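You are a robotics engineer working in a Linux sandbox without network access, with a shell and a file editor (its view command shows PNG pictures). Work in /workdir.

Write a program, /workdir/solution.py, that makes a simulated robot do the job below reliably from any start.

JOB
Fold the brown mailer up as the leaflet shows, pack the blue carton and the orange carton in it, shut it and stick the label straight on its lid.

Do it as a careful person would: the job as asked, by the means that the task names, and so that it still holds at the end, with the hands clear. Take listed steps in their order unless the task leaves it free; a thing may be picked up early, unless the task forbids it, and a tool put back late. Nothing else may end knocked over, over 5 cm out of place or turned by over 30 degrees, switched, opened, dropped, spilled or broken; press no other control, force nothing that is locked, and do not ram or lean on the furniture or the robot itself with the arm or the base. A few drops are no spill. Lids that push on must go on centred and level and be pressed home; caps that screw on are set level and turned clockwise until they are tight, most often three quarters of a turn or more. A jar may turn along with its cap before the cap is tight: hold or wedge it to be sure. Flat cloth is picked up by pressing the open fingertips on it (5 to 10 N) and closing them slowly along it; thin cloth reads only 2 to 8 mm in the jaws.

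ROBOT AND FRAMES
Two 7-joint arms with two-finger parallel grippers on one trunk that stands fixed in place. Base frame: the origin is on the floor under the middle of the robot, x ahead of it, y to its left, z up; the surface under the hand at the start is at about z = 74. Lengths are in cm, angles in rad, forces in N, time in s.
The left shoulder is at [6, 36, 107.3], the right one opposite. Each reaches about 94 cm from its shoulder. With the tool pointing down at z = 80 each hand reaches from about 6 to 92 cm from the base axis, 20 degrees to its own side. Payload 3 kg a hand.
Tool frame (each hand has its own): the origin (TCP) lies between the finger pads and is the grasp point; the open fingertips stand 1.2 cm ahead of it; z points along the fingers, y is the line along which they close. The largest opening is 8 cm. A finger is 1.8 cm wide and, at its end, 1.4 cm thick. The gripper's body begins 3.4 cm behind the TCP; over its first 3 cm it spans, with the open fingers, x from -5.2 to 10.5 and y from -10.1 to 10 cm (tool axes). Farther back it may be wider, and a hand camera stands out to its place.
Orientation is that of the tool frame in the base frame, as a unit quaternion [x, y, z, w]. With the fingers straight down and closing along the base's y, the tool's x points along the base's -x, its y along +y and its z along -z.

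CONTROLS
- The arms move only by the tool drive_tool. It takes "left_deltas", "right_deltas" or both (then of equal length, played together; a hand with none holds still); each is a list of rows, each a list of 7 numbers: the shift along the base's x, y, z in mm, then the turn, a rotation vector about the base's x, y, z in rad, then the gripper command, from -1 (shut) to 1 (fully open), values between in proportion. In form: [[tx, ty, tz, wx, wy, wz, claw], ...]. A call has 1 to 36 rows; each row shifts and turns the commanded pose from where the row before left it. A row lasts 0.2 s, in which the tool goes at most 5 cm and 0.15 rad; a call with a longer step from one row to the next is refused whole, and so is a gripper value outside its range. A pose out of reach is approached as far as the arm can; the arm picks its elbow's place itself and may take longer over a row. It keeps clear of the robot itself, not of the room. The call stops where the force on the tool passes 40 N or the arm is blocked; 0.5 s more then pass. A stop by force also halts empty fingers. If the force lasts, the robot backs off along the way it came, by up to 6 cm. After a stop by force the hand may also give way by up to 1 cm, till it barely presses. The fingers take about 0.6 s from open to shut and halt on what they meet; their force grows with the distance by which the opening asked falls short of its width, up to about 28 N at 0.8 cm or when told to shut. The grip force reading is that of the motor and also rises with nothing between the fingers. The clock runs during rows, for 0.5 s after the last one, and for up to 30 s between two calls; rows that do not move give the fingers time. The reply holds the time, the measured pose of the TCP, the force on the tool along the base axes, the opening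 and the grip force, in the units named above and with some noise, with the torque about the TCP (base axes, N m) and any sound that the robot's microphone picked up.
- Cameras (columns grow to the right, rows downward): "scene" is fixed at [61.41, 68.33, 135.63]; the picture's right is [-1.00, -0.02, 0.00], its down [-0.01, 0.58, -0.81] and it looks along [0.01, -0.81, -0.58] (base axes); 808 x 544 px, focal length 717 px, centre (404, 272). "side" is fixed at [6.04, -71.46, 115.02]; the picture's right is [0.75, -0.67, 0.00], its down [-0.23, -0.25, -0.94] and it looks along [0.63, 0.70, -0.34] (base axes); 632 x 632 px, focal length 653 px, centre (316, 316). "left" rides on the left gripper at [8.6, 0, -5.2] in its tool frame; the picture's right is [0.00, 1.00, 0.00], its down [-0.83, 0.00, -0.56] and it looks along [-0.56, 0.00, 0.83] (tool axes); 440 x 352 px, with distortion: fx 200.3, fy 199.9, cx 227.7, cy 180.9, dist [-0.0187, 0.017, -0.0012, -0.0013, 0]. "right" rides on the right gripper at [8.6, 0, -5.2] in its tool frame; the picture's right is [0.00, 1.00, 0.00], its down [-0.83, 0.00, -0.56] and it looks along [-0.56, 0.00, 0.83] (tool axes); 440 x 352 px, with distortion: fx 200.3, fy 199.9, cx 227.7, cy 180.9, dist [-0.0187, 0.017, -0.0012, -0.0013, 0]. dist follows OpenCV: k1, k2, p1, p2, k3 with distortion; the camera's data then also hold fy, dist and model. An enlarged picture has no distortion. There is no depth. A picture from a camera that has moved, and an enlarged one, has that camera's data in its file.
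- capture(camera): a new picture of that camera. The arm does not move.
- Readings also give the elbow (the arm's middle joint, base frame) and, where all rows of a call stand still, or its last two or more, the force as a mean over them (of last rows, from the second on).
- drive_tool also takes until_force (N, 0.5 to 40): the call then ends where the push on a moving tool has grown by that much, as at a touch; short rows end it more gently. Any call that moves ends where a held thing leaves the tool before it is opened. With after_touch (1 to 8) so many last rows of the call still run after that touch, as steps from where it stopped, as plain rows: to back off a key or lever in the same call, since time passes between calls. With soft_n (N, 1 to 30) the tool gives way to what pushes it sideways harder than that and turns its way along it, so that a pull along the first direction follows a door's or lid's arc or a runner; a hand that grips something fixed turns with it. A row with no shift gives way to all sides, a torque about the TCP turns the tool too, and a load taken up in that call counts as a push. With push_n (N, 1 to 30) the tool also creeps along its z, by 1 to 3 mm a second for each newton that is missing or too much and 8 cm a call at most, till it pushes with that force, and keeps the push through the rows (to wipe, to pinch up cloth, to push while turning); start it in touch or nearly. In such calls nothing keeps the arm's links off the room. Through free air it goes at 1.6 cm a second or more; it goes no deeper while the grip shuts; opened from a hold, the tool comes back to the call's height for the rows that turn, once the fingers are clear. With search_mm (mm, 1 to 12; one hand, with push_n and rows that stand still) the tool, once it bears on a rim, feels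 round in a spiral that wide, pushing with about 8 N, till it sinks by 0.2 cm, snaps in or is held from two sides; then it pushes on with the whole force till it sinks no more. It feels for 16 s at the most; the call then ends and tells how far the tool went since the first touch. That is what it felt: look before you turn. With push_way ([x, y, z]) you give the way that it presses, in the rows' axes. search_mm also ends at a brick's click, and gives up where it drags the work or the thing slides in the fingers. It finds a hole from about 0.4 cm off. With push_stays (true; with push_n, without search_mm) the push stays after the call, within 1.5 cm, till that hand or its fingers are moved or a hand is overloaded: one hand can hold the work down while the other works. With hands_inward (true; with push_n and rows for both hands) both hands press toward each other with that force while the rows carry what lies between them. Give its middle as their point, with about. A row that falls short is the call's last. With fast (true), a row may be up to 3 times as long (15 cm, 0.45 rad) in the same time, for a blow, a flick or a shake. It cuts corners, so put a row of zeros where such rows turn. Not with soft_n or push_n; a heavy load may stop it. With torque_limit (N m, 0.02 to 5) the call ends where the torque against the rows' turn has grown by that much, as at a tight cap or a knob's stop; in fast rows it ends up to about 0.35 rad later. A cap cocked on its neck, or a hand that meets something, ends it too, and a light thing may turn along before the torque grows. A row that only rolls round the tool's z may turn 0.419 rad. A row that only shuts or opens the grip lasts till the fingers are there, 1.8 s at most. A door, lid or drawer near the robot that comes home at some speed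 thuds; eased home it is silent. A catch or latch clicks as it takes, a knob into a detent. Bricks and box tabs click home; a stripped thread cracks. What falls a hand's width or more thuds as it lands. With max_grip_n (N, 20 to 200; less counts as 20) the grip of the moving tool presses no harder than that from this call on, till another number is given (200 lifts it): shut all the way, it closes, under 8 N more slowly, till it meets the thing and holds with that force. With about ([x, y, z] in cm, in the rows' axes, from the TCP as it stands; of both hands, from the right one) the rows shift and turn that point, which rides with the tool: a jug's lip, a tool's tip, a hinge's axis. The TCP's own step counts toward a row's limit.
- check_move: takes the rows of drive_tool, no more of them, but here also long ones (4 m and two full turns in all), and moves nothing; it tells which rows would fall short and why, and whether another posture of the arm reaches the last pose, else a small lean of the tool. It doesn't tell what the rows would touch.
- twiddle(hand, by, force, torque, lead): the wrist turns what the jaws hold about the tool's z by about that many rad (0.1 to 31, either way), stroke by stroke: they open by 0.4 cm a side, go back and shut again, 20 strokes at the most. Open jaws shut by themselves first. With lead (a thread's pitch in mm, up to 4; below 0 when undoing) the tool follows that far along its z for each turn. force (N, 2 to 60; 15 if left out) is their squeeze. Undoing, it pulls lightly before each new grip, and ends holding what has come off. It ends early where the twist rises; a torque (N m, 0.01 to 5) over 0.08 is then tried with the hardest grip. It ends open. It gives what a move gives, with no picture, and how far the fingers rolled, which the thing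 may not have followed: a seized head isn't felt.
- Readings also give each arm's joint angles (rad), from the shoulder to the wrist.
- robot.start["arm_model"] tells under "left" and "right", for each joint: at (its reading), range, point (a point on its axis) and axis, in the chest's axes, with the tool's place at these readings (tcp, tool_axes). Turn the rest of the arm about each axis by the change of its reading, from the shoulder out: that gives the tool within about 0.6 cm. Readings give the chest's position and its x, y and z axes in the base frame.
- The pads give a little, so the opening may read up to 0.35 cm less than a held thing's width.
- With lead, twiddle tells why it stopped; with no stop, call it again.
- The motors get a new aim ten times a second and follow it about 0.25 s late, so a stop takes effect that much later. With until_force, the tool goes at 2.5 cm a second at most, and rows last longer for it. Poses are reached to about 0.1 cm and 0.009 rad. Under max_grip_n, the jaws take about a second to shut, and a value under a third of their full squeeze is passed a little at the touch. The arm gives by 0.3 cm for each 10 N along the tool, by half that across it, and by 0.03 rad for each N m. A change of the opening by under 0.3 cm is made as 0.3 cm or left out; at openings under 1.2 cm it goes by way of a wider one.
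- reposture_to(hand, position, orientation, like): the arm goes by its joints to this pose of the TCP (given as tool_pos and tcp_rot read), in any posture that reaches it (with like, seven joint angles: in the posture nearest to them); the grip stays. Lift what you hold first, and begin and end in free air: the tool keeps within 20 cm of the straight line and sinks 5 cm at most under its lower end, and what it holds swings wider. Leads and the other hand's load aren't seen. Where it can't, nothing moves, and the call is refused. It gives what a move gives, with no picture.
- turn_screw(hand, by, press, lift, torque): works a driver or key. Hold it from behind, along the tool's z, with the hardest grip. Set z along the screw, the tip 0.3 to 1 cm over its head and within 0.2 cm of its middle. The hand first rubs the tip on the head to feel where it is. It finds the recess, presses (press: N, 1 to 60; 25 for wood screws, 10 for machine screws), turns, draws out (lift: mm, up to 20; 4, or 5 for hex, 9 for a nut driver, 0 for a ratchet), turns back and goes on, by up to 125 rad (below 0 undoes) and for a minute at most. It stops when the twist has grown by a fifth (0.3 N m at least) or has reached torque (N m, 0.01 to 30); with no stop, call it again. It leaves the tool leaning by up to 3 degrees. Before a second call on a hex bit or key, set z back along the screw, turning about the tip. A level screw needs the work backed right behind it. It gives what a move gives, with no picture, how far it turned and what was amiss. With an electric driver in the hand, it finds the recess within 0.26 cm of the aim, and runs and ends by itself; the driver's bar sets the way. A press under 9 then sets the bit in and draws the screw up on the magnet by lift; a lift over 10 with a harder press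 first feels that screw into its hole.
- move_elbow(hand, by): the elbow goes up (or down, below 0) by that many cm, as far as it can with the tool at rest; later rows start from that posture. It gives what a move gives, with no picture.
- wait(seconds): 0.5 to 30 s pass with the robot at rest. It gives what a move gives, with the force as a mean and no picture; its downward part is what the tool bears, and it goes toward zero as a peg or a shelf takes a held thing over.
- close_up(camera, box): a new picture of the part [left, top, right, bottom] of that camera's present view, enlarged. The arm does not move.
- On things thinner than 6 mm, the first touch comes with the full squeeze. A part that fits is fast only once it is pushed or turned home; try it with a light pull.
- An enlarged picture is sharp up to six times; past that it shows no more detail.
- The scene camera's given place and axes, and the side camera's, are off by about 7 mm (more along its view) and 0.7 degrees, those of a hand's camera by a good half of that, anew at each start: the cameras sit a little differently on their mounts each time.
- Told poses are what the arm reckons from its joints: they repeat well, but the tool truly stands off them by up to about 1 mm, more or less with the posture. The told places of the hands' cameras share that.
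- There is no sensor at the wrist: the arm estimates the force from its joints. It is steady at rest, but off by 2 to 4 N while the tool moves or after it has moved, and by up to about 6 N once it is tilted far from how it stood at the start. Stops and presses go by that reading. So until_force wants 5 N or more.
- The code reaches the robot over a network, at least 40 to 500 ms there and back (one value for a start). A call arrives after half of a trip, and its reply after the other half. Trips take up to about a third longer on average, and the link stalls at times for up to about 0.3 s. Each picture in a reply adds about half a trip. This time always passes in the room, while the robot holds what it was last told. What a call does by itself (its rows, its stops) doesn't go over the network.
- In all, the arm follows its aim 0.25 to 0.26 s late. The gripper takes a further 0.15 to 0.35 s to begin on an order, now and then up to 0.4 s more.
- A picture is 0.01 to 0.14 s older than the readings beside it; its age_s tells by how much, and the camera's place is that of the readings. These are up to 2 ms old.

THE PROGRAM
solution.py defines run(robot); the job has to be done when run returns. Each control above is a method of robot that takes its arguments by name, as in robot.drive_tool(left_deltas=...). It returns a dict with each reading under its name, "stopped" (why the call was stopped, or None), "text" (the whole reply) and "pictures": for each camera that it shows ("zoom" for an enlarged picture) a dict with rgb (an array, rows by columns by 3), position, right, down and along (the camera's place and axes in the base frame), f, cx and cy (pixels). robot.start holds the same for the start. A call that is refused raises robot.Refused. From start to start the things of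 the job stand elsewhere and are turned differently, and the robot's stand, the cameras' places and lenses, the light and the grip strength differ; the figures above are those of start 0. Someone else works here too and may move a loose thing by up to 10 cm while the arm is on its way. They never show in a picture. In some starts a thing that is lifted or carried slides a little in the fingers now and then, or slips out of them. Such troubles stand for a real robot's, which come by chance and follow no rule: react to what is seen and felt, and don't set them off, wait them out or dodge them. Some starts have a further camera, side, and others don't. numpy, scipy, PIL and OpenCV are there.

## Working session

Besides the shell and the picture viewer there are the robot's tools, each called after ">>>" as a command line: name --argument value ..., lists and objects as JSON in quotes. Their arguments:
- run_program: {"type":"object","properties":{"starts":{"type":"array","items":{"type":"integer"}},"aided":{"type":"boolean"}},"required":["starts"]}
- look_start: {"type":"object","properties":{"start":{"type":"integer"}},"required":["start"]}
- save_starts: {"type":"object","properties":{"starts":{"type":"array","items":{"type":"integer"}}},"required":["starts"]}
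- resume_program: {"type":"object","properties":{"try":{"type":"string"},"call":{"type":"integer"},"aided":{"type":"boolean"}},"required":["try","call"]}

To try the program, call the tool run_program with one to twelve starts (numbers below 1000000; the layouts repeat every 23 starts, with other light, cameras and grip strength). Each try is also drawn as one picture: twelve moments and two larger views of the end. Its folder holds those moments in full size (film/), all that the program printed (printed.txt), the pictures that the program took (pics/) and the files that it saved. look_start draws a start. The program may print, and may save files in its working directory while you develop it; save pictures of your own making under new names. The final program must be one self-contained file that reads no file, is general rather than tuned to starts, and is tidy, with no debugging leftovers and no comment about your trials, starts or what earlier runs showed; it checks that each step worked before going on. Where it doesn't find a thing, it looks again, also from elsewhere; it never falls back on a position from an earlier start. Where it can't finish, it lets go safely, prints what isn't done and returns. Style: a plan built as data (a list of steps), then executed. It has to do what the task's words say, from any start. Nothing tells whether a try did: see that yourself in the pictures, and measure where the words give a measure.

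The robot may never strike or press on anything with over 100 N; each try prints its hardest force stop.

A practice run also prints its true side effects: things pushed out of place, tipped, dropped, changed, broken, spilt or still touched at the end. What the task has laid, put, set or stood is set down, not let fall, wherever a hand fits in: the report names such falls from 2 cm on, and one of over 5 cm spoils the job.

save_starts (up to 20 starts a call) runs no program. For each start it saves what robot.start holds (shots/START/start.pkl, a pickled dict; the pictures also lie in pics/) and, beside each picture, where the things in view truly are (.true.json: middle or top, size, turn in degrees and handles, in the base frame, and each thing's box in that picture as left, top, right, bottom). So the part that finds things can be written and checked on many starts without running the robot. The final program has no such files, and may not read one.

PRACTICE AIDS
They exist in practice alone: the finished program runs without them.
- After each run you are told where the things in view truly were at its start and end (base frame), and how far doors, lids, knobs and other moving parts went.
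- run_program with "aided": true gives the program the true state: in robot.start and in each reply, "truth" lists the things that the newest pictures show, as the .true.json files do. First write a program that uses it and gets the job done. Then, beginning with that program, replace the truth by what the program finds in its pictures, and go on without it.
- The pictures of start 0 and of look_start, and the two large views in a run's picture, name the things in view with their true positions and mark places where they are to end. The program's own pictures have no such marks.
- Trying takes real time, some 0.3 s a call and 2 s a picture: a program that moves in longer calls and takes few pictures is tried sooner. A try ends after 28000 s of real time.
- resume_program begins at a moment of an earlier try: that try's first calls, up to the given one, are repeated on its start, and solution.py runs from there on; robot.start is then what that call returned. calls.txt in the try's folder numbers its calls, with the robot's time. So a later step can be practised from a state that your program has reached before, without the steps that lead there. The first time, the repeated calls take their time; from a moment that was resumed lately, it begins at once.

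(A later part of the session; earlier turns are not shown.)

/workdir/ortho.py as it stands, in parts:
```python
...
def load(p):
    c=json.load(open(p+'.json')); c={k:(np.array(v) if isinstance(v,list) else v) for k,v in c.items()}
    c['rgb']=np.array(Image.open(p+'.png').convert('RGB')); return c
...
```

```bash
cd /workdir; cat kin.py arms.py geom.py t8.py mon.py lay.py; cat t11.py
```

```text
import numpy as np, pickle
from scipy.spatial.transform import Rotation as Ro
_S=pickle.load(open('/workdir/shots/0/start.pkl','rb'))
MODEL=_S['arm_model']; CH=np.array([0,0.02,107.29])
def rot(a,t):
    K=np.array([[0,-a[2],a[1]],[a[2],0,-a[0]],[-a[1],a[0],0]]); return np.eye(3)+np.sin(t)*K+(1-np.cos(t))*K@K
class Kin:
    def __init__(s,h):
        m=MODEL[h]; s.at=np.array(m['at']); s.rng=np.array(m['range']); s.pt=np.array(m['point'])+CH
        s.ax=np.array(m['axis']); s.ax/=np.linalg.norm(s.ax,axis=1)[:,None]; s.tcp=np.array(m['tcp'])+CH; s.R0=np.array(m['tool_axes']).T
    def fk(s,q):
        R=np.eye(3); t=np.zeros(3); P=[];X=[]
        for i in range(7):
            P.append(R@s.pt[i]+t); X.append(R@s.ax[i]); r=rot(s.ax[i],q[i]-s.at[i])
            t=t+R@(s.pt[i]-r@s.pt[i]); R=R@r
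        return R@s.tcp+t,R@s.R0,np.array(P),np.array(X)
    def ik(s,p,R,q,n=60,center=0.0):
        R=R.as_matrix(); q=np.array(q,float); mid=s.rng.mean(1); half=(s.rng[:,1]-s.rng[:,0])/2
        for i in range(n):
            tp,tR,P,X=s.fk(q); e=np.r_[(p-tp)/30,Ro.from_matrix(R@tR.T).as_rotvec()]
            if np.linalg.norm(e)<1e-4 and center==0: break
            J=np.vstack([np.cross(X,tp-P).T/30,X.T]); Jp=J.T@np.linalg.inv(J@J.T+1e-4*np.eye(6))
            d=Jp@e; g=-((q-mid)/half)**5*center; d=d+g-Jp@(J@g)
            d*=min(1,.4/max(1e-9,np.abs(d).max())); q=np.clip(q+d,s.rng[:,0],s.rng[:,1])
        tp,tR,P,X=s.fk(q)
        return q,np.linalg.norm(p-tp)+30*Ro.from_matrix(R@tR.T).magnitude()
    def margin(s,q): return np.minimum(q-s.rng[:,0],s.rng[:,1]-q)
import numpy as np
from kin import Kin
KN={h:Kin(h) for h in('left','right')}
def caps(h,q):
    """capsules: name, a, b, radius"""
    tp,R,P,X=KN[h].fk(np.array(q,float)); S,E,W,J=P[1],P[3],P[5],P[6]; z=R[:,2]; k=1 if h=='right' else -1; f=X[4]*np.sign(X[4]@(W-E))
    return [('upper',S,E,6.5),('fore',W-38.4*f,W,5.5),('bulge',W+7.5*k*X[5],W-15*f+6.5*k*X[5],5.5),('wrist',W,J,5.),('flange',J-12*z,tp-11*z,4.6)],(S,E,W,J,X)
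def segd(a,b,c,d,n=25):
    t=np.linspace(0,1,n)[:,None]; U=a+(b-a)*t; V=c+(d-c)*t; return np.linalg.norm(U[:,None]-V[None],axis=2).min()
def armarm(ql,qr): return sorted((round(float(segd(a[1],a[2],b[1],b[2])-a[3]-b[3]),1),a[0],b[0]) for a in caps('left',ql)[0] for b in caps('right',qr)[0])[:3]
def solve(h,p,R,q0=None):
    k=1 if h=='right' else -1; az=np.arctan2(p[1]+36*k,p[0]-6)
    if q0 is None:
        up=-R.apply([0,0,1]); from scipy.spatial.transform import Rotation as Ro
        ax=np.cross(up,[0,0,1]); n=np.linalg.norm(ax); x=-(Ro.from_rotvec(ax/max(n,1e-9)*np.arctan2(n,up[2]))*R).apply([1,0,0]); yaw=(np.arctan2(x[1],x[0])-k*1.3+np.pi)%(2*np.pi)+k*1.3-np.pi
        q0=[k*az,.2,0,1.95,0,1.,k*(az-yaw)]
    return KN[h].ik(p,R,q0)
def report(B,L=None,R=None,prev=None):
    Q={}; out=''
    for h,q in(('left',L),('right',R)):
        if q is None: continue
        Q[h],e=solve(h,B.P(q[0]),B.R*q[1],prev and prev.get(h)); m=KN[h].margin(Q[h]); low=min((min(c[1][2],c[2][2])-c[3]-74,c[0]) for c in caps(h,Q[h])[0])
        out+=f"{h[0]}{Q[h].round(1)} e={e:.1f} m={m.min():.2f}@{m.argmin()+1} low={low[0]:.0f} "
    if len(Q)==2: out+=str(armarm(Q['left'],Q['right'])[0])
    return out,Q
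if __name__=='__main__':
    np.set_printoptions(precision=2,suppress=True,linewidth=200)
    ql=[0.447,0.349,0.145,2.203,-0.087,0.597,0.653]; qr=[0.101,1.485,1.126,0.813,-0.86,1.484,-2.358]
    for h,q in(('left',ql),('right',qr)):
        tp,R,P,X=KN[h].fk(np.array(q)); print(tp,'\n',np.c_[P,X])
    print(armarm(ql,qr))
    print(caps('right',[0.311,0.986,-0.096,1.295,0.122,0.845,0.611])[0][1])
"""offline clearance model, mailer frame"""
import numpy as np, cv2
from scipy.spatial import ConvexHull
from scipy.spatial.transform import Rotation as Ro
from PIL import Image
class Cv:
    def __init__(s,name,V):
        s.name=name; s.V=np.array(V,float); H=ConvexHull(s.V); s.eq=np.unique(H.equations.round(5),axis=0); s.tri=H.simplices
        E=set()
        for i,t in enumerate(H.simplices):
            for k in range(3):
                if np.abs(H.equations[i]-H.equations[H.neighbors[i][k]]).max()>1e-4: E.add(tuple(sorted((t[(k+1)%3],t[(k+2)%3]))))
        s.E=sorted(E); s.S=np.vstack([np.linspace(s.V[a],s.V[b],2+int(np.linalg.norm(s.V[a]-s.V[b])/.25)) for a,b in s.E])
    def moved(s,R,t,name=None):
        o=object.__new__(Cv); o.name=name or s.name; o.V=s.V@R.T+t; o.S=s.S@R.T+t; n=s.eq[:,:3]@R.T; o.eq=np.c_[n,s.eq[:,3]-n@t]; o.E=s.E; o.tri=s.tri; return o
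def dist(a,b):
    g=np.maximum(a.V.min(0)-b.V.max(0),b.V.min(0)-a.V.max(0)).max()
    if g>3: return g
    return max(g,min((a.S@b.eq[:,:3].T+b.eq[:,3]).max(1).min(),(b.S@a.eq[:,:3].T+a.eq[:,3]).max(1).min()))
def bx(name,x,y,h): return Cv(name,[(a,b,-c) for a in x for b in y for c in h])
FING=[Cv('tip',[(x*s,y,z) for s in(1,-1) for y in(0,1.35) for x,z in((.9,-.6),(.9,1.2))]),
      Cv('shin',[(x*s,y,-h) for s in(1,-1) for x,y,h in((.9,.7,.6),(.9,1.45,.6),(1,1.65,2.35),(1,2.5,2.35))]),bx('root',(-1.05,1.05),(1.05,2.5),(2.35,3.5))]
c34,s34=.83,.56
REST=[Cv('body',[(x*s,y*t,-h) for s in(1,-1) for t in(1,-1) for x,y,h in((1.3,9.8,3.4),(2,10.2,4),(2.9,10.3,9),(2.9,9.8,11))]),
      Cv('cam',[(9.5+a*c34+b*s34,y,-6.6+a*s34-b*c34) for a in(-1.35,1.35) for b in(-1.35,1.35) for y in(-1.4,1.4)]),
      Cv('arm',[(x,y,-h+d) for x,h in((2.5,11),(9,7)) for y in(-.5,.5) for d in(-.5,.5)]),
      bx('blk',(-5.3,-2.9),(-1.5,1.5),(4.6,8.4)),
      Cv('wrist',[(4.6*np.cos(a),4.6*np.sin(a),-h) for a in np.arange(12)*np.pi/6 for h in(11,29)])]
def hand(tag,p,R,W):
    R=R.as_matrix(); out=[c.moved(R,p,tag+c.name) for c in REST]
    k=1 if tag=='L' else -1; out.append(bx('pilot',(-3.5,3.5),(3*k,9.6*k),(10.3,14.5)).moved(R,p,tag+'pilot'))
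    for s,n in((1,'+'),(-1,'-')):
        Q=R@np.diag([s,s,1.]); out+=[c.moved(Q,p+Q@[0,W/2,0],tag+c.name+n) for c in FING]
    return out
def slab(name,pts): return Cv(name,[(x,y,z) for x,y in pts for z in(0,.3)])
def rect(x0,x1,y0,y1): return [(x0,y0),(x1,y0),(x1,y1),(x0,y1)]
P={} # name: parent, hinge point, axis, solid
def add(n,par,h,ax,pts): P[n]=(par,np.array([*h,.15]),np.array([*ax,0.]),slab(n,pts))
add('base',None,(0,0),(1,0),rect(-8.8,8.8,-5.4,5.4)); add('fw','base',(0,-5.42),(-1,0),rect(-8.55,8.55,-10.7,-5.45)); add('bw','base',(0,5.42),(1,0),rect(-8.55,8.55,5.45,10.7))
add('l','bw',(0,10.7),(1,0),rect(-7.75,7.75,10.75,21.15)); add('tf','l',(0,21.15),(1,0),[(s*x,y) for s in(1,-1) for x,y in((7.25,21.2),(7.25,23.6),(6.6,25.2),(4.95,25.9))])
for s,n in((1,'r'),(-1,'l')):
    for t,m in((-1,'f'),(1,'b')): add(n+m+'e',m+'w',(s*8.55,0),(0,-s),[(s*x,t*y) for x,y in((8.6,5.7),(13.15,5.7),(13.55,6.1),(13.55,8.9),(11,10.4),(8.6,10.5))])
    add(n+'ow','base',(s*8.87,0),(0,-s),rect(s*8.9,s*14.05,-5.55,5.55)); add(n+'wt',n+'ow',(s*14.07,0),(0,-s),rect(s*14.1,s*14.8,-5.2,5.2))
    add(n+'iw',n+'wt',(s*14.83,0),(0,-s),[(s*x,t*y) for t in(1,-1) for x,y in((14.85,5.2),(20,4.85),(20.3,3.8))])
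    add(n+'lw','l',(s*7.75,0),(0,-s),[(s*x,y) for x,y in((7.8,20.6),(12,19.1),(12,15.6),(11.3,14.2),(10.3,12.8),(9,11.6),(7.8,11))])
def frames(ang):
    T={}
    for n,(par,h,ax,c) in P.items():
        r=Ro.from_rotvec(ax*np.radians(ang.get(n,0))).as_matrix(); R,t=T.get(par,(np.eye(3),np.zeros(3))); T[n]=(R@r,t+R@(h-r@h))
    return T
def box(ang): return [P[n][3].moved(*T) for n,T in frames(ang).items()]
def clear(ang,L=None,R=None,edge=-99,lim=.7,skip=()):
    B=box(ang); Hs=[hand(t,*q) for t,q in(('L',L),('R',R)) if q is not None]; out=[]
    T=bx('table',(-45,45),(edge if edge>-50 else -45,50),(0,3))
    for H in Hs:
        for a in H: out+=[(dist(a,b),a.name,b.name) for b in B+[T]]
    if len(Hs)==2: out+=[(dist(a,b),a.name,b.name) for a in Hs[0] for b in Hs[1]]
    return ' '.join(f'{a}/{b}={d:.2f}' for d,a,b in sorted(out) if d<lim and not any(k in a+'/'+b for k in skip))
def draw(ang,L=None,R=None,views=((0,0),(90,0),(0,90),(35,30)),S=9,c=(0,2,9),size=400):
    C=[(b,(200,150,90)) for b in box(ang)]
    for t,q,col in(('L',L,(120,150,255)),('R',R,(255,130,130))):
        if q is not None: C+=[(b,col) for b in hand(t,*q)]
    ims=[]
    for az,el in views:
        M=(Ro.from_euler('x',el,degrees=True)*Ro.from_euler('z',-az,degrees=True)).as_matrix(); im=np.full((size,size,3),255,np.uint8)
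        f=lambda V:np.c_[size/2+((V-c)@M.T)[:,0]*S,size/2-((V-c)@M.T)[:,2]*S].astype(np.int32)
        for b,col in C:
            o=im.copy(); U=f(b.V); cv2.fillConvexPoly(o,cv2.convexHull(U),col); im=cv2.addWeighted(im,.75,o,.25,0)
            for i,j in b.E: cv2.line(im,tuple(map(int,U[i])),tuple(map(int,U[j])),tuple(int(x*.6) for x in col),1)
        ims.append(im)
    return np.hstack(ims)
def save(ims): Image.fromarray(np.vstack(ims)).save('/workdir/v/a.png')
exec(open('lib.py').read()); exec(open('ch.py').read())
import geom, arms
a=dict(fw=90,bw=90,rfe=90,rbe=90,lfe=90,lbe=90,row=90,rwt=90,riw=90,low=90,lwt=90,liw=90,rlw=88,llw=88,l=90,tf=90)
B=Box((57.6,2.9),-90); L=lay(1); ims=[]
for y,yaw,out in((2.5,20,45),(1.5,20,45),(1.5,30,45),(1.5,30,52),(1.5,40,45)):
  S=dab(y,yaw=yaw,out=out); print(y,yaw,out,geom.clear(a,L,S,lim=2,skip=('tip','shin/','root/','/l','/fw','/tf'))); print('   ',arms.report(B,L,S)[0])
import sys,glob
from PIL import Image,ImageDraw
# mon.py run [from] [to] [cols] [width] [filter]
d=sorted(glob.glob(f'runs/{int(sys.argv[1]):03d}_*'))[0]
a=[int(x) for x in sys.argv[2:6]]+[0,9999,4,420][len(sys.argv[2:6]):]
flt=sys.argv[6] if len(sys.argv)>6 else ''
fs=[f for f in sorted(glob.glob(d+'/pics/*.png'),key=lambda f:int(f.split('/')[-1].split('_')[0])) if max(1,a[0])<=int(f.split('/')[-1].split('_')[0])<=a[1] and flt in f]
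W=a[3]; ims=[]
for f in fs:
    im=Image.open(f).convert('RGB'); im=im.resize((W,int(W*im.height/im.width)),Image.LANCZOS); ImageDraw.Draw(im).text((3,3),f.split('/')[-1][:-4],fill=(255,0,255)); ims.append(im)
H=max(i.height for i in ims); C=a[2]
M=Image.new('RGB',(W*min(C,len(ims)),H*((len(ims)+C-1)//C)))
for i,im in enumerate(ims): M.paste(im,((i%C)*W,(i//C)*H))
M.save('v/a.png'); print(M.size,len(ims))
import json,glob,numpy as np,cv2
from ortho import *
ims=[]
for n in range(23):
    c=load(f'shots/{n}/pics/000_scene')
    im,ok=ortho(c,np.array([0,0,74.]),np.array([0,-1,0.]),np.array([1,0,0.]),(-60,60),(30,115),2.7)
    im[~ok]=0
    im=np.ascontiguousarray(im)
    for x in range(40,115,10): cv2.line(im,(0,int((115-x)*2.7)),(6,int((115-x)*2.7)),(255,255,0),1); cv2.putText(im,str(x),(7,int((115-x)*2.7)+3),0,.3,(255,255,0),1)
    cv2.line(im,(162,0),(162,229),(255,0,0),1)
    cv2.putText(im,str(n),(290,15),0,.5,(255,0,255),2); ims.append(im)
ims+= [ims[0]*0]*2
M=np.vstack([np.hstack(ims[i:i+5]) for i in range(0,25,5)])
Image.fromarray(M).save('v/b.png')
for f in('p1','p2','p3'): exec(open(f'src/{f}.py').read())
import pickle,time,sys
from PIL import Image
np.set_printoptions(precision=2,suppress=True,linewidth=200)
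RES=[]
for n in(3,10,18,19):
    V,T=pickle.load(open(f'runs/070_start{n}/views.pkl','rb')); m=T['brown mailer']
    views=[View(h,V[k][h]) for k in '0123' for h in HANDS]; t=time.time()
    st=dict(x=m['centre'][0]+.3,y=m['centre'][1]-.3,z=74.,yaw=m['yaw']+1)
    sp=dict(x=1,y=1,yaw=3); sp.update({(h,i):.4 for h in HANDS for i in range(6)})
    for zfree in(0,1):
        if zfree: sp['z']=1
        s,q=fit_outline(views,[v.mask('card') for v in views],mailer_solids,st,sp)
        print(n,f"{time.time()-t:.1f}s q={q:.2f}",vec(s['x']-m['centre'][0],s['y']-m['centre'][1],s['z']-74,s['yaw']-m['yaw']),[vec(*[s[h,i] for i in range(6)]) for h in HANDS])
        if not zfree: s0=s
    s=s0
    for v in views: v.mount=vec(*[s[v.camera,i] for i in range(6)])
    s={k:s[k] for k in('x','y','z','yaw')}
    for v in views:
        u,q=fit_outline([v],[v.mask('card')],mailer_solids,s,dict(x=1,y=1,yaw=3)); print('    ',v.camera,f'{q:.2f}',vec(*[u[k]-s[k] for k in('x','y','yaw')]),end='')
        sol=mailer_solids(s); e=v.outline(sol); at=e.pixels(v.project(np.vstack(sol))); d=edge_offsets(v,v.mask('card').astype(np.float32),at,e.normal,3); ok=np.isfinite(d)
        RES.append(Frame(**s).local_point(v.on_plane((at+e.normal*d[:,None])[ok],74.22)))
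    print()
P=np.vstack(RES); S=36; im=np.full((1400,800,3),255,np.uint8); f=lambda p:(int(abs(p[0])*S+20),int((26.8-p[1])*S))
for p in P: cv2.circle(im,f(p),1,(0,120,255),-1)
for k,p in PANELS.items():
    c=p.corners[:len(p.corners)//2]; h=cv2.convexHull(c[:,:2].astype(np.float32))[:,0]
    cv2.polylines(im,[np.array([(int(x*S+20),int((26.8-y)*S)) for x,y in h])],True,(255,0,0),1)
Image.fromarray(im).save('v/a.png'); np.save('v/P.npy',P)
```

```bash
cd /workdir; for f in e15 e16 e17 e18 e19 e20 e21 e23 e24 e27; do echo "## $f"; cat $f.py; done; ls runs | tail -45 | tr '\n' ' '
```

```text
## e15
def run(robot):
    b=Ex(robot); b.cap('side'); b.fix()
    b.m(R=[front(x) for x in np.linspace(60,142,8)[1:]],v=8); b.press('right',16,rows=36); b.rep('pressed'); b.see(P=(0,-3,2))
    b.m(R=shift(b.here('right'),0,-1,3),v=5); b.m(R=shift(front(80),0,-3,6),L=shift(b.here('left'),0,0,3),v=10,hold=2); b.rep('free')
    b.fix()
    H=mir(hold(2,-.8,att(0,0,-8),press=0)); q=back1(0)
    b.m(R=[(A(22,-8,14),att(90),7),(A(24,14,14),att(90),7)],L=[shift(b.here('left'),0,0,8),shift(b.here('left'),0,0,8)],v=25)
    b.m(L=[shift(H,0,0,10),shift(H,0,0,.5)],R=[shift(q,.5,1.5,6),shift(q,.3,.9,1)],v=20)
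    b.press('left',18); b.rep('held'); b.see(P=(5,10,4),half=22)
## e16
def run(robot):
    b=Ex(robot); b.cap('side'); b.fix(); b.g['right']=7
    b.press('left',18)
    q=back1(0); b.m(R=[shift(q,.3,.9,.02),shift(q,0,0,.02)],v=2,hold=2); b.rep('touch','bw l rlw')
    a0=0
    for a in (3,7,12,20,35,55,75,95):
        r=b.m(R=[back1(x) for x in np.linspace(a0,a,4)[1:]],v=5,w=.4,hold=2); a0=a; b.rep(a,'bw l rlw')
        if a in(12,35,75): b.see(P=(7,12,6),half=16)
        if r['stopped'] or b.a('bw')<a/3-1: break
## e17
def run(robot):
    b=Ex(robot); b.cap('side'); b.fix(); b.g['right']=7
    up=lambda h,d:shift(b.here(h),0,0,d)
    g=mir(pinch(3,85,3)); r0=rod(26)
    b.m(L=[up('left',9),shift(g,0,0,6),shift(g,0,0,6),g],R=[up('right',10),(A(22,17,14),att(0),0),shift(r0,6,0,4),shift(r0,5,0,0)],v=20)
    b.m(L=(None,None,0),hold=1); b.st('grip',['left'])
    b.m(L=[mir(pinch(3,a,0,.1)) for a in(75,65,55,48)],v=8,hold=2); b.rep('tilt'); b.see(P=(3,8,4),half=22)
    b.m(R=r0,v=8)
    b.m(L=[mir(pinch(3,a,0,.1)) for a in(55,65,72)],v=8,hold=1); b.m(L=(None,None,3),hold=2); b.rep('let go')
    H=mir(hold(0,-.8,att(0,0,-8),press=0))
    b.m(L=[shift(up('left',6),0,-1.5,0),shift(H,0,0,9),shift(H,0,0,2.5)],v=15); b.rep('above'); b.see(P=(3,8,4),half=22)
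    b.m(L=shift(H,0,0,.05),v=3); b.press('left',18); b.rep('held')
    b.m(R=[rod(a) for a in np.linspace(26,92,9)],v=10,hold=10); b.rep('up'); b.see(P=(3,8,8),half=22)
    b.m(R=[rod(a) for a in np.linspace(92,42,6)],v=10); b.rep('rest')
    H=mir(hold(16.5,0,att(90,20,0),press=0))
    b.m(L=[up('left',8),shift(H,0,0,8),shift(H,0,0,.1)],v=15); b.press('left',18); b.rep('held')
    b.m(R=[rod(a) for a in np.linspace(42,141,12)],v=10); b.wait(8); b.rep('over'); b.see(P=(3,0,8),half=22)
    b.m(R=[rod(a) for a in np.linspace(141,68,8)],v=12); b.m(R=shift(b.here('right'),8,0,3),hold=2); b.rep('rest'); b.see(P=(3,3,8),half=22)
## e18
def run(robot):
    b=Ex(robot); b.cap('side'); b.fix(); b.g['right']=7
    b.press('left',18)
    WM=unit([1.5,4.25,0])
    def f(a,i,lean=.5):
        Q=Rx(a); P=A(0,5.42,.15)+Q.apply(A(9.4,20.02-5.42,-.1)-i*WM); Q=Rx(a*lean)
        return put(P,Q*frame(-Z,-WM),7,(0,-3.5,1.2))
    for i0,g in ((.25,.010),(.35,.012),(.5,.012)):
        b.m(R=[shift(f(0,-1.2),0,0,4),f(0,-1)],v=8); b.m(R=f(0,i0),v=2,hold=1); b.rep(('touch',i0),'bw l rlw')
        a0=0
        for a in (6,14,22,30):
            r=b.m(R=[f(x,i0+g*x) for x in np.linspace(a0,a,4)[1:]],v=6); a0=a; b.rep(a,'bw l rlw')
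            if r['stopped'] or b.a('bw')+b.a('l')<a/2: break
        b.m(R=f(a0,-1.5),v=6,hold=2); b.rep('free','bw l rlw')
        if b.a('bw')+b.a('l')>5: break
    b.see(P=(7,12,4))
## e19
def run(robot):
    b=Ex(robot); b.cap('side'); s_front(b); s_back(b); b.cap('scene'); b.rep('end')
## e20
def run(robot):
    b=Ex(robot); b.cap('side'); b.fix()
    b.off('left',-6,0,5); b.post('left',mir((A(22,0,20),att(0,20),4.5))); b.m(R=b.up('right',14))
    s_side(b,-1,lambda:b.zoom_at('side',b.B.P(-8,0,5),14),False)
    b.m(R=(None,None,3),hold=3); b.off('right',3,0,10); b.m(L=mir((A(22,0,20),att(0,20),4.5))); b.see(); b.rep('end')
## e21
def run(robot):
    b=Ex(robot); b.B=Box((49.2,-2.2),-84); b.cap('side'); b.fix(); log=[]
    for f0 in range(-25,143,21):
        r=b.m(R=[ear(f,-1,84) for f in np.linspace(f0,f0+21,3)[1:]],v=7); print(f0+21,b.Fm('left'),b.Fm('right'),b.last['left_elbow'],b.last['right_elbow'],b.last['left_moment'])
        log.append([b.last[h+'_joint angles'] for h in('left','right')])
        if r['stopped']: break
    pickle.dump(log,open('log.pkl','wb'))
## e23
def run(robot):
    b=Ex(robot); b.cap('side'); b.fix(); b.g['right']=0
    b.m(L=[b.up('left',14),mir((A(26,-2,22),att(0,15),4.5))])
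    s_carry(b,'right',(58,3),-90); b.m(R=(None,None,3),hold=2); b.m(R=[shift(b.here('right'),2,0,6),(A(20,-8,20),att(30,10),7)]); b.post('right',(A(20,-8,22),att(0,0),7)); b.cap('scene'); b.fix()
    s_pack(b,'blue carton',-2.5,-4); s_pack(b,'orange carton',2.5)
    look=lambda:b.see('side',(0,2,9),18)
    s_wing(b,-1,look); b.post('left',mir((A(24,-8,22),att(0,10),7))); s_wing(b,1,look,True)
## e24
def run(robot):
    b=Ex(robot); b.cap('side'); b.fix(); b.m(R=(A(28,4,24),att(0,20),7))
    s_close(b,lambda:b.see('side',(0,0,8),14))
## e27
def run(robot):
    b=Ex(robot); B=b.fix(); c=B.P(0,6,0); cy=float(np.clip(c[1],-20,8)); V={'0':{h:robot.start['pictures'][h] for h in('left','right')}}
    def snap(k): V[k]={h:b.cap(h) for h in('left','right')}; print(k,b.last['t'],b.last['left_joint angles'],b.last['right_joint angles'])
    b.go(left=(A(49,cy+24,109),pack(0),8),right=(A(49,cy-24,109),pack(0),8),v=22); snap('1')
    b.go(left=(A(62,cy+20,106),pack(-90,0,-12),8),right=(A(62,cy-20,106),pack(90,0,12),8),v=22); snap('2')
    b.go(left=(A(62,cy+17,96),pack(-150,0,0),8),right=(A(62,cy-17,96),pack(150,0,0),8),v=22); snap('3')
    pickle.dump((V,b.truth),open('views.pkl','wb'))
029_start2 030_start2 031_start2 032_start2 033_start2 034_start2 035_start2 036_start2 037_start2 038_start2 039_start2 040_start2 041_start2 042_start2 043_start2 044_start2 045_start2 046_start2 047_start2 048_start2 049_start2 050_start2 051_start2 052_start2 053_start2 054_start2 055_start2 056_start2 057_start2 058_start2 059_start2 060_start2 061_start2 062_start2 063_start2 064_start2 065_start2 066_start2 067_start2 068_start2 069_start2 070_start10 070_start18 070_start19 070_start3 
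```

```bash
cd /workdir; python lay.py; ls v
```

```text
P.npy
a.png
b.png
blank.png
blank_raw.png
hand.png
leaf.png
m0.png
m1.png
```

View /workdir/v/b.png

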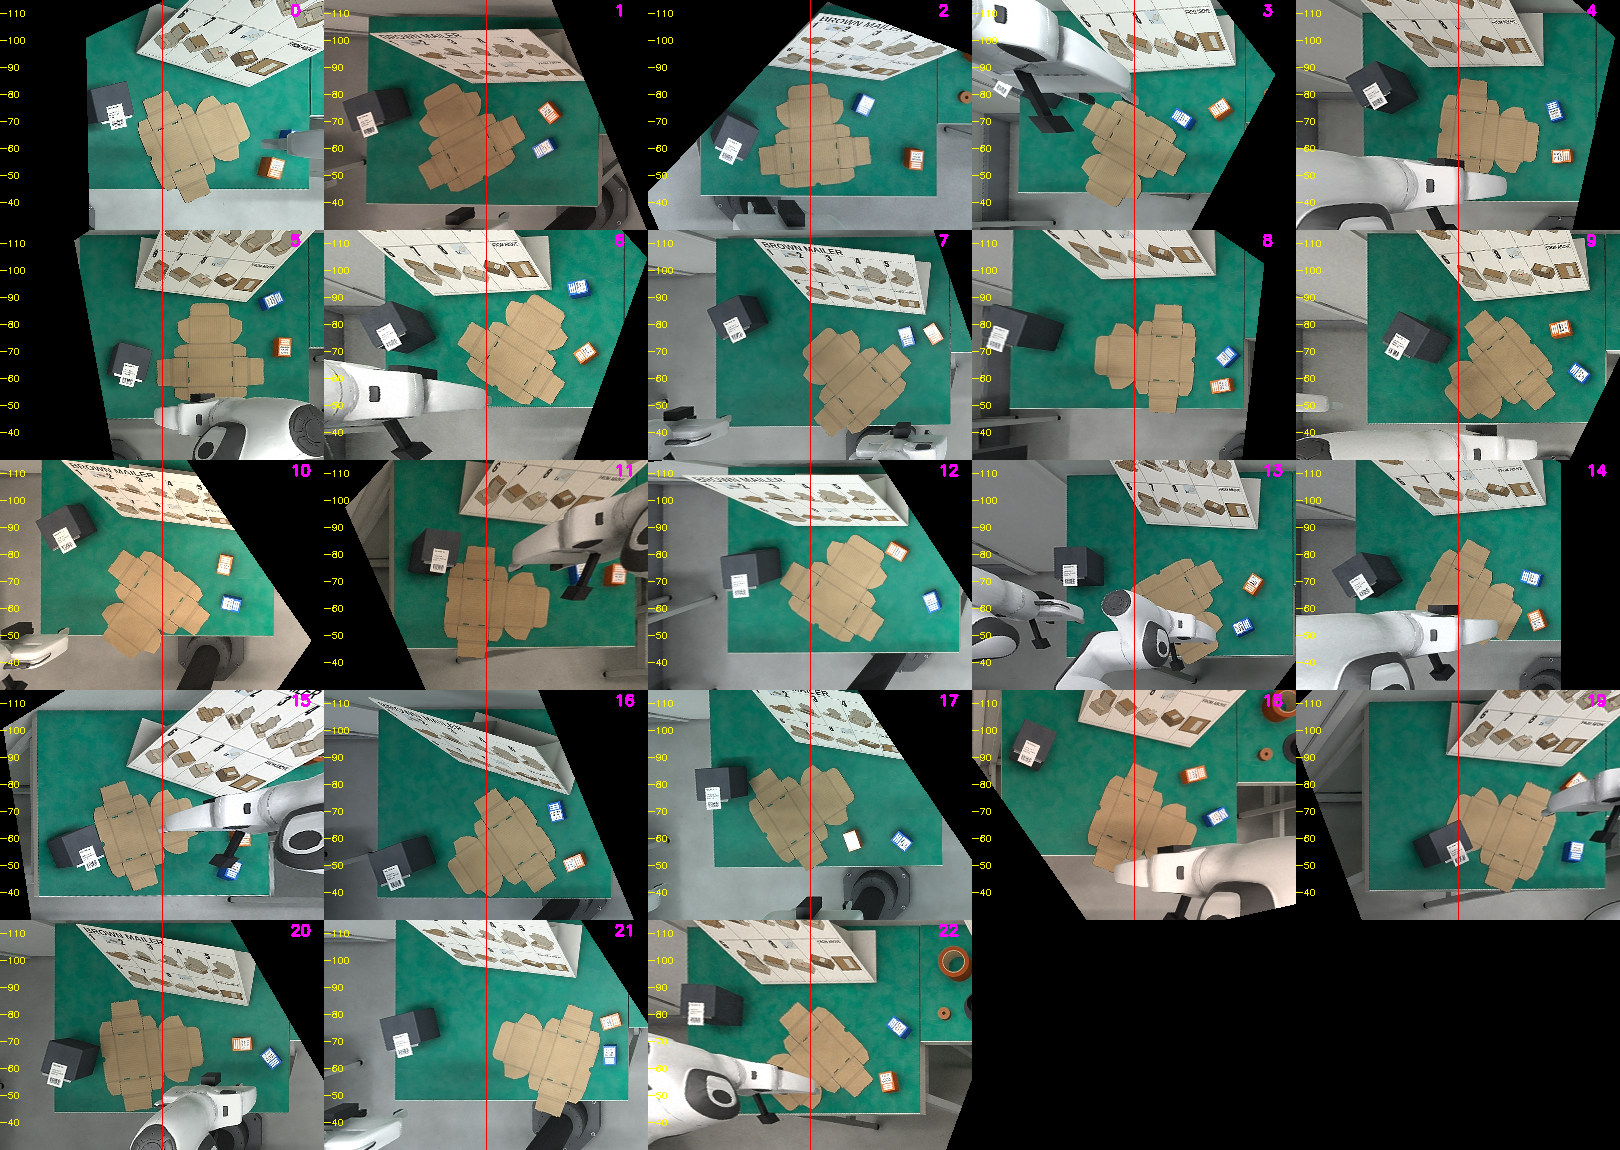

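View /workdir/start0/pics/000_scene.png

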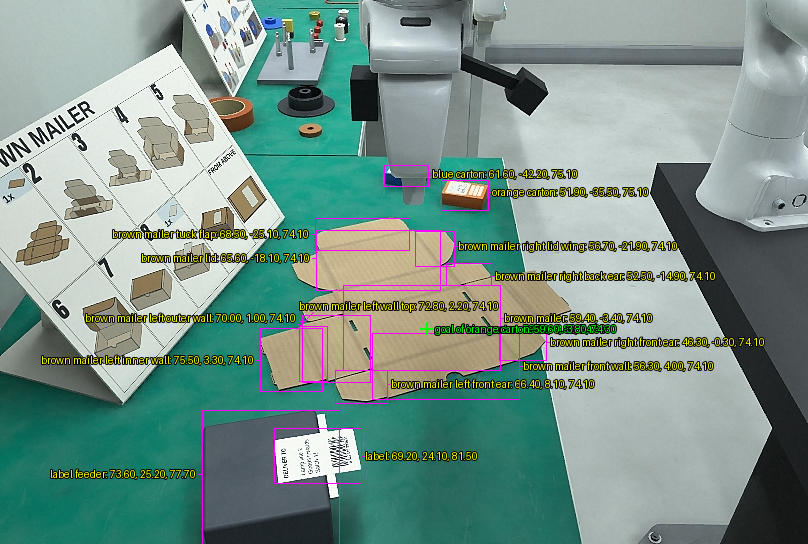

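View /workdir/v/leaf.png

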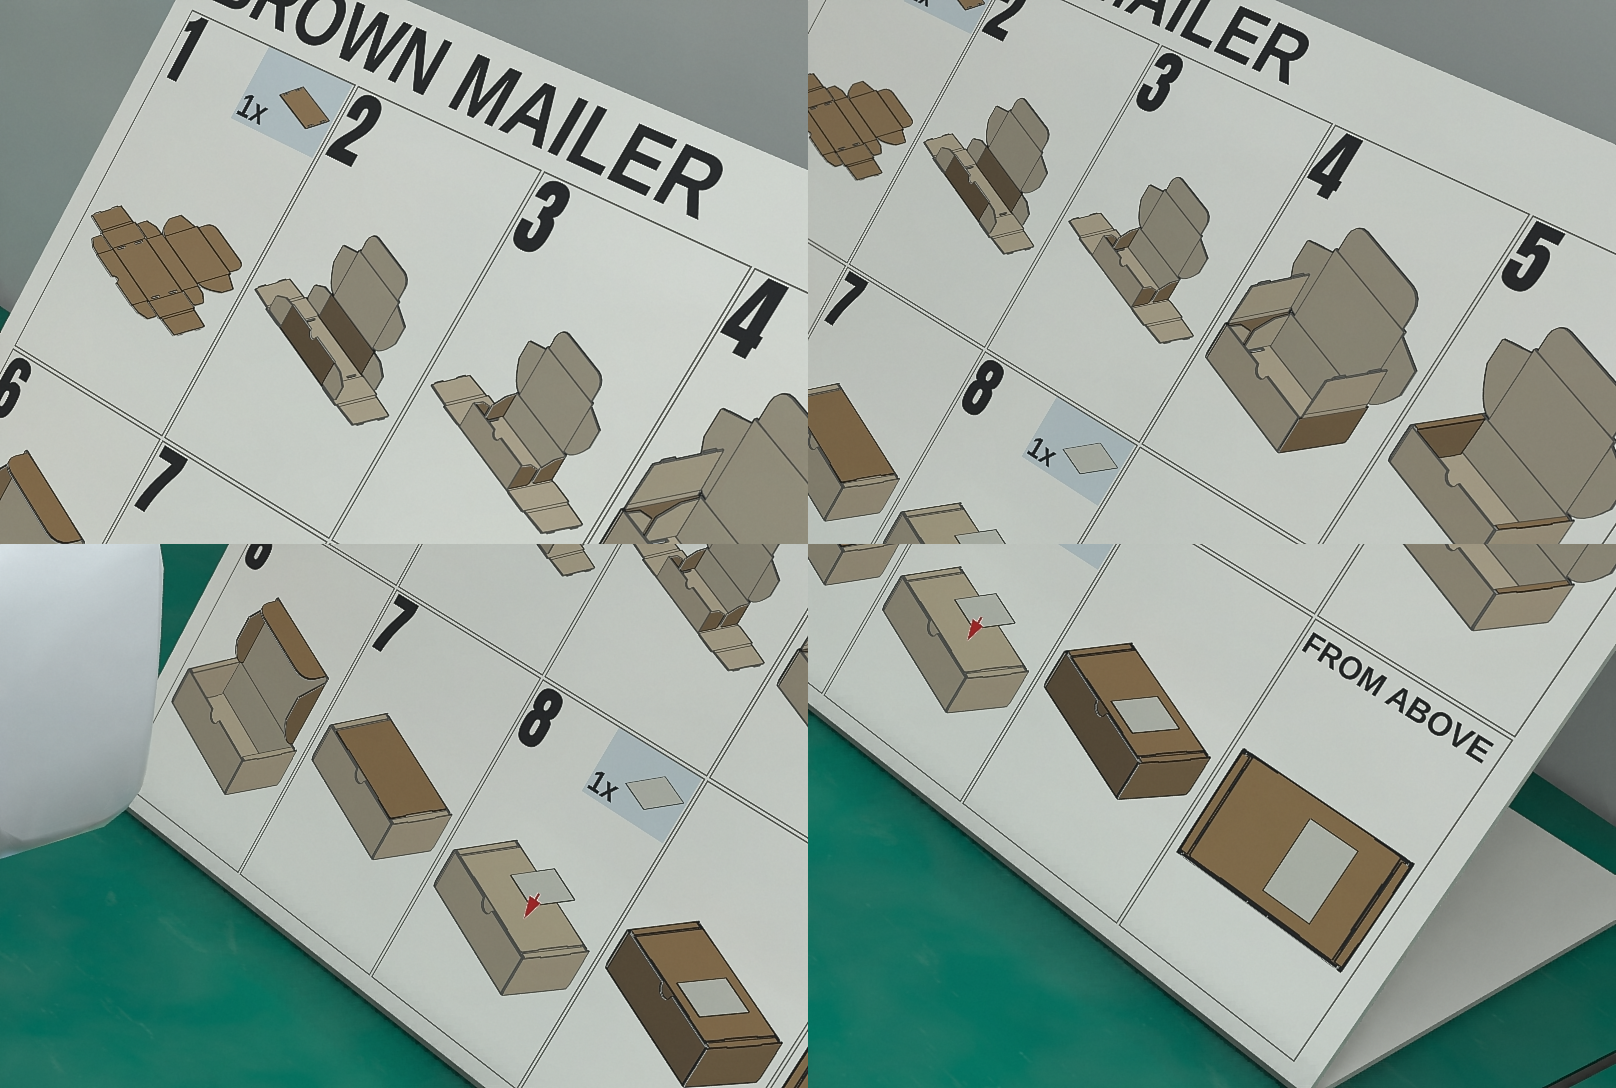

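```bash
cd /workdir; cat > t12.py <<'E'
import json,glob,pickle,numpy as np
L={}
for n in range(23):
    T={}
    for f in glob.glob(f'shots/{n}/pics/*.true.json'):
        d=json.load(open(f)); d=d if isinstance(d,list) else d.get('things',d)
        for t in d: T[t['name']]=t
    S=pickle.load(open(f'shots/{n}/start.pkl','rb'))
    f=lambda k:(f"({T[k]['centre'][0]:.0f},{T[k]['centre'][1]:.0f},{T[k].get('yaw',0):.0f})" if k in T else '-')
    print(n,*[f(k) for k in('brown mailer','blue carton','orange carton','label','label feeder')],[k for k in T if not k.startswith(('brown','blue c','orange c','label'))],list(S['pictures']),np.round(S['left_tool_pos']),np.round(S['right_tool_pos']),S['chest position'])
    L[n]=T
print(L[0]['label'],L[0]['label feeder'],L[0]['blue carton'],L[0]['brown mailer'],L[0]['brown mailer lid'],sep='\n')
print([k for k in S])
pickle.dump(L,open('v/layouts.pkl','wb'))
E
python t12.py; cat ortho.py; cat runs/069_start2/calls.txt | tail -5; ls runs/069_start2
```

```text
0 (59,-3,-157) (62,-42,76) (52,-36,75) (69,24,-77) (74,25,-77) [] ['scene', 'right', 'left', 'side'] [ 60.  11. 105.] [ 51. -34. 103.] [-0.0, 0.02, 107.29]
1 (58,6,-61) (61,-22,29) (74,-24,130) (70,34,-70) (74,35,-70) [] ['scene', 'right', 'left', 'side'] [58. 24. 99.] [ 50. -24.  99.] [-0.01, -0.0, 107.3]
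2 (59,-1,-84) (78,-18,65) (59,-36,85) (64,31,-115) (68,29,-115) [] ['scene', 'right', 'left', 'side'] [ 64.  28. 107.] [ 48. -19.  99.] [0.01, -0.0, 107.29]
3 (64,0,61) (71,-19,-33) (74,-33,35) (79,36,-124) - [] ['scene', 'right', 'left', 'side'] [50. 21. 99.] [ 60. -26. 102.] [0.01, -0.0, 107.31]
4 (64,-4,173) (72,-37,-72) (56,-39,-176) (74,20,-61) (78,22,-61) [] ['scene', 'right', 'left', 'side'] [ 65.  11. 105.] [ 45. -34. 102.] [-0.0, -0.0, 107.31]
5 (62,-19,-90) (88,-41,-156) (70,-45,-93) (60,15,-105) (64,13,-105) [] ['scene', 'right', 'left', 'side'] [ 48.   7. 102.] [ 45. -37.  99.] [-0.0, 0.02, 107.3]
6 (65,-11,-123) (91,-36,12) (68,-38,36) (71,22,-62) (75,24,-62) [] ['scene', 'right', 'left', 'side'] [ 51.  15. 105.] [ 50. -28. 104.] [0.01, -0.02, 107.32]
7 (57,-19,-47) (77,-36,106) (78,-45,121) (80,21,-65) - [] ['scene', 'right', 'left', 'side'] [57. 12. 98.] [ 53. -42. 101.] [0.0, 0.01, 107.31]
8 (68,-12,-3) (68,-36,-136) (58,-34,10) (73,34,-109) (77,33,-109) [] ['scene', 'right', 'left', 'side'] [65. 13. 99.] [ 42. -33. 108.] [0.0, 0.0, 107.3]
9 (67,-22,40) (62,-47,-39) (78,-41,12) (69,10,-121) (73,8,-121) [] ['scene', 'right', 'left', 'side'] [ 48.   7. 100.] [ 38. -40. 101.] [0.01, -0.01, 107.3]
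10 (65,1,53) (62,-26,168) (76,-23,-102) (85,29,-62) - [] ['scene', 'right', 'left', 'side'] [64. 20. 98.] [ 47. -23. 102.] [-0.02, 0.01, 107.31]
11 (61,6,175) (70,-30,98) (69,-42,-95) (72,24,-99) (76,24,-99) [] ['scene', 'right', 'left', 'side'] [ 56.  20. 106.] [ 49. -27. 103.] [-0.01, -0.01, 107.3]
12 (63,-9,-123) (64,-46,111) (82,-34,-30) (72,16,-84) (77,16,-84) [] ['scene', 'right', 'left', 'side'] [ 53.  11. 102.] [ 51. -44.  98.] [0.0, -0.02, 107.31]
13 (66,-10,118) (54,-38,-154) (70,-42,57) (72,21,-89) - [] ['scene', 'right', 'left', 'side'] [ 48.   5. 100.] [ 42. -33.  98.] [0.01, -0.01, 107.31]
14 (67,3,152) (72,-27,-17) (57,-29,-69) (68,27,-58) (72,30,-58) [] ['scene', 'right', 'left', 'side'] [59. 15. 98.] [ 58. -26.  99.] [-0.0, 0.02, 107.3]
15 (61,12,-163) (49,-24,69) (60,-29,91) (52,33,-68) (56,34,-68) [] ['scene', 'right', 'left', 'side'] [ 56.  27. 103.] [ 56. -28.  98.] [0.01, 0.01, 107.28]
16 (60,-11,34) (71,-27,-76) (53,-33,-158) (50,24,-70) (55,25,-70) [] ['scene', 'right', 'left', 'side'] [ 54.  16. 108.] [ 47. -32. 106.] [-0.02, -0.02, 107.29]
17 (67,11,-148) (59,-31,-41) (59,-13,109) (76,32,-88) (81,32,-88) [] ['scene', 'right', 'left', 'side'] [ 58.  27. 105.] [ 55. -19. 107.] [-0.03, -0.01, 107.3]
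18 (68,5,158) (68,-27,-151) (83,-19,-167) (88,42,-114) - [] ['scene', 'right', 'left', 'side'] [ 47.  22. 106.] [ 55. -27. 103.] [-0.01, -0.0, 107.3]
19 (58,-19,-23) (52,-38,80) (77,-38,46) (50,10,-65) (54,12,-65) [] ['scene', 'right', 'left', 'side'] [ 53.   4. 106.] [ 46. -43.  98.] [0.0, -0.01, 107.3]
20 (65,11,-172) (64,-40,129) (70,-29,2) (60,32,-106) (64,30,-106) ['brake ring'] ['scene', 'right', 'left', 'side'] [ 54.  29. 108.] [ 62. -31. 102.] [-0.0, 0.0, 107.28]
21 (64,-28,-18) (66,-45,90) (78,-45,-164) (72,24,-76) - [] ['scene', 'right', 'left', 'side'] [ 64.   0. 107.] [ 41. -40. 103.] [0.01, 0.0, 107.28]
22 (68,-7,44) (75,-34,-40) (55,-31,101) (77,30,-93) - [] ['scene', 'right', 'left', 'side'] [57. 14. 99.] [ 46. -23.  98.] [0.01, -0.01, 107.3]
{'name': 'label', 'centre': [69.2, 24.1, 81.5], 'size': [5.0, 7.5, 0.0], 'yaw': -77.0, 'tilt': 0, 'foot_top_z': [81.5, 81.6], 'box': [291, 143, 324, 187]}
{'name': 'label feeder', 'centre': [73.6, 25.2, 77.7], 'size': [12.0, 11.8, 7.5], 'yaw': -77.0, 'tilt': 0, 'foot_top_z': [74.0, 81.5], 'box': [265, 139, 344, 216]}
{'name': 'blue carton', 'centre': [61.6, -42.2, 75.1], 'size': [4.6, 6.8, 2.2], 'yaw': 76.0, 'tilt': 0, 'foot_top_z': [74.0, 76.2]}
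{'name': 'brown mailer', 'centre': [59.4, -3.4, 74.1], 'size': [17.6, 10.8, 0.3], 'yaw': -157.0, 'tilt': 0, 'foot_top_z': [74.0, 74.3], 'box': [77, 16, 197, 151]}
{'name': 'brown mailer lid', 'centre': [65.6, -18.1, 74.1], 'moves': 'turns', 'axis': [-0.92, -0.39, 0.0], 'pivot': [63.5, -13.3, 74.1], 'now': -0.0, 'shut_open': [90.0, 0.0], 'box': [11, 75, 123, 173]}
['stopped', 'text', 't', 'left_tool_pos', 'left_tcp_rot', 'left_ft_force', 'left_moment', 'left_grip_width', 'left_grasp_force', 'left_joint angles', 'left_elbow', 'right_tool_pos', 'right_tcp_rot', 'right_ft_force', 'right_moment', 'right_grip_width', 'right_grasp_force', 'right_joint angles', 'right_elbow', 'chest position', 'chest axes', 'pictures', 'arm_model']
import json,numpy as np,cv2
from PIL import Image
def load(p):
    c=json.load(open(p+'.json')); c={k:(np.array(v) if isinstance(v,list) else v) for k,v in c.items()}
    c['rgb']=np.array(Image.open(p+'.png').convert('RGB')); return c
def proj(c,P):
    d=P-c['position']; z=d@c['along']; x=d@c['right']/z; y=d@c['down']/z
    if 'dist' in c:
        k1,k2,p1,p2,k3=c['dist']; r=x*x+y*y; k=1+k1*r+k2*r*r+k3*r**3
        x,y=x*k+2*p1*x*y+p2*(r+2*x*x), y*k+p1*(r+2*y*y)+2*p2*x*y
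    return np.stack([c['cx']+c['f']*x,c['cy']+c.get('fy',c['f'])*y],-1)
def ortho(c,O,ex,ey,xr,yr,s,grid=1,off=0.5):
    xs=np.arange(xr[0],xr[1],1/s)+.5/s; ys=np.arange(yr[1],yr[0],-1/s)-.5/s
    X,Y=np.meshgrid(xs,ys); P=O+X[...,None]*ex+Y[...,None]*ey
    uv=(proj(c,P)-off).astype(np.float32)
    im=cv2.remap(c['rgb'],uv[...,0],uv[...,1],cv2.INTER_CUBIC)
    H,W=c['rgb'].shape[:2]
    ok=(uv[...,0]>1)&(uv[...,0]<W-2)&(uv[...,1]>1)&(uv[...,1]<H-2)
    return im,ok
def grid(im,xr,yr,s,g=1,lab=2):
    o=im.copy()
    for x in np.arange(np.ceil(xr[0]),xr[1],g):
        u=int(round((x-xr[0])*s)); cv2.line(o,(u,0),(u,im.shape[0]),(255,0,0) if x%5==0 else (255,255,0),1)
    for y in np.arange(np.ceil(yr[0]),yr[1],g):
        v=int(round((yr[1]-y)*s)); cv2.line(o,(0,v),(im.shape[1],v),(255,0,0) if y%5==0 else (255,255,0),1)
    im=cv2.addWeighted(im,.7,o,.3,0)
    for x in np.arange(np.ceil(xr[0]),xr[1],1):
        if x%lab==0: cv2.putText(im,str(int(x)),(int((x-xr[0])*s)-5,12),0,.4,(255,0,255),1)
    for y in np.arange(np.ceil(yr[0]),yr[1],1):
        if y%lab==0: cv2.putText(im,str(int(y)),(0,int((yr[1]-y)*s)+4),0,.4,(255,0,255),1)
    return im
271 599.0 s close_up
272 600.8 s drive_tool
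273 602.3 s drive_tool
274 604.4 s drive_tool
275 604.8 s close_up
calls.txt
film
film.png
pics
printed.txt
solution.py
```

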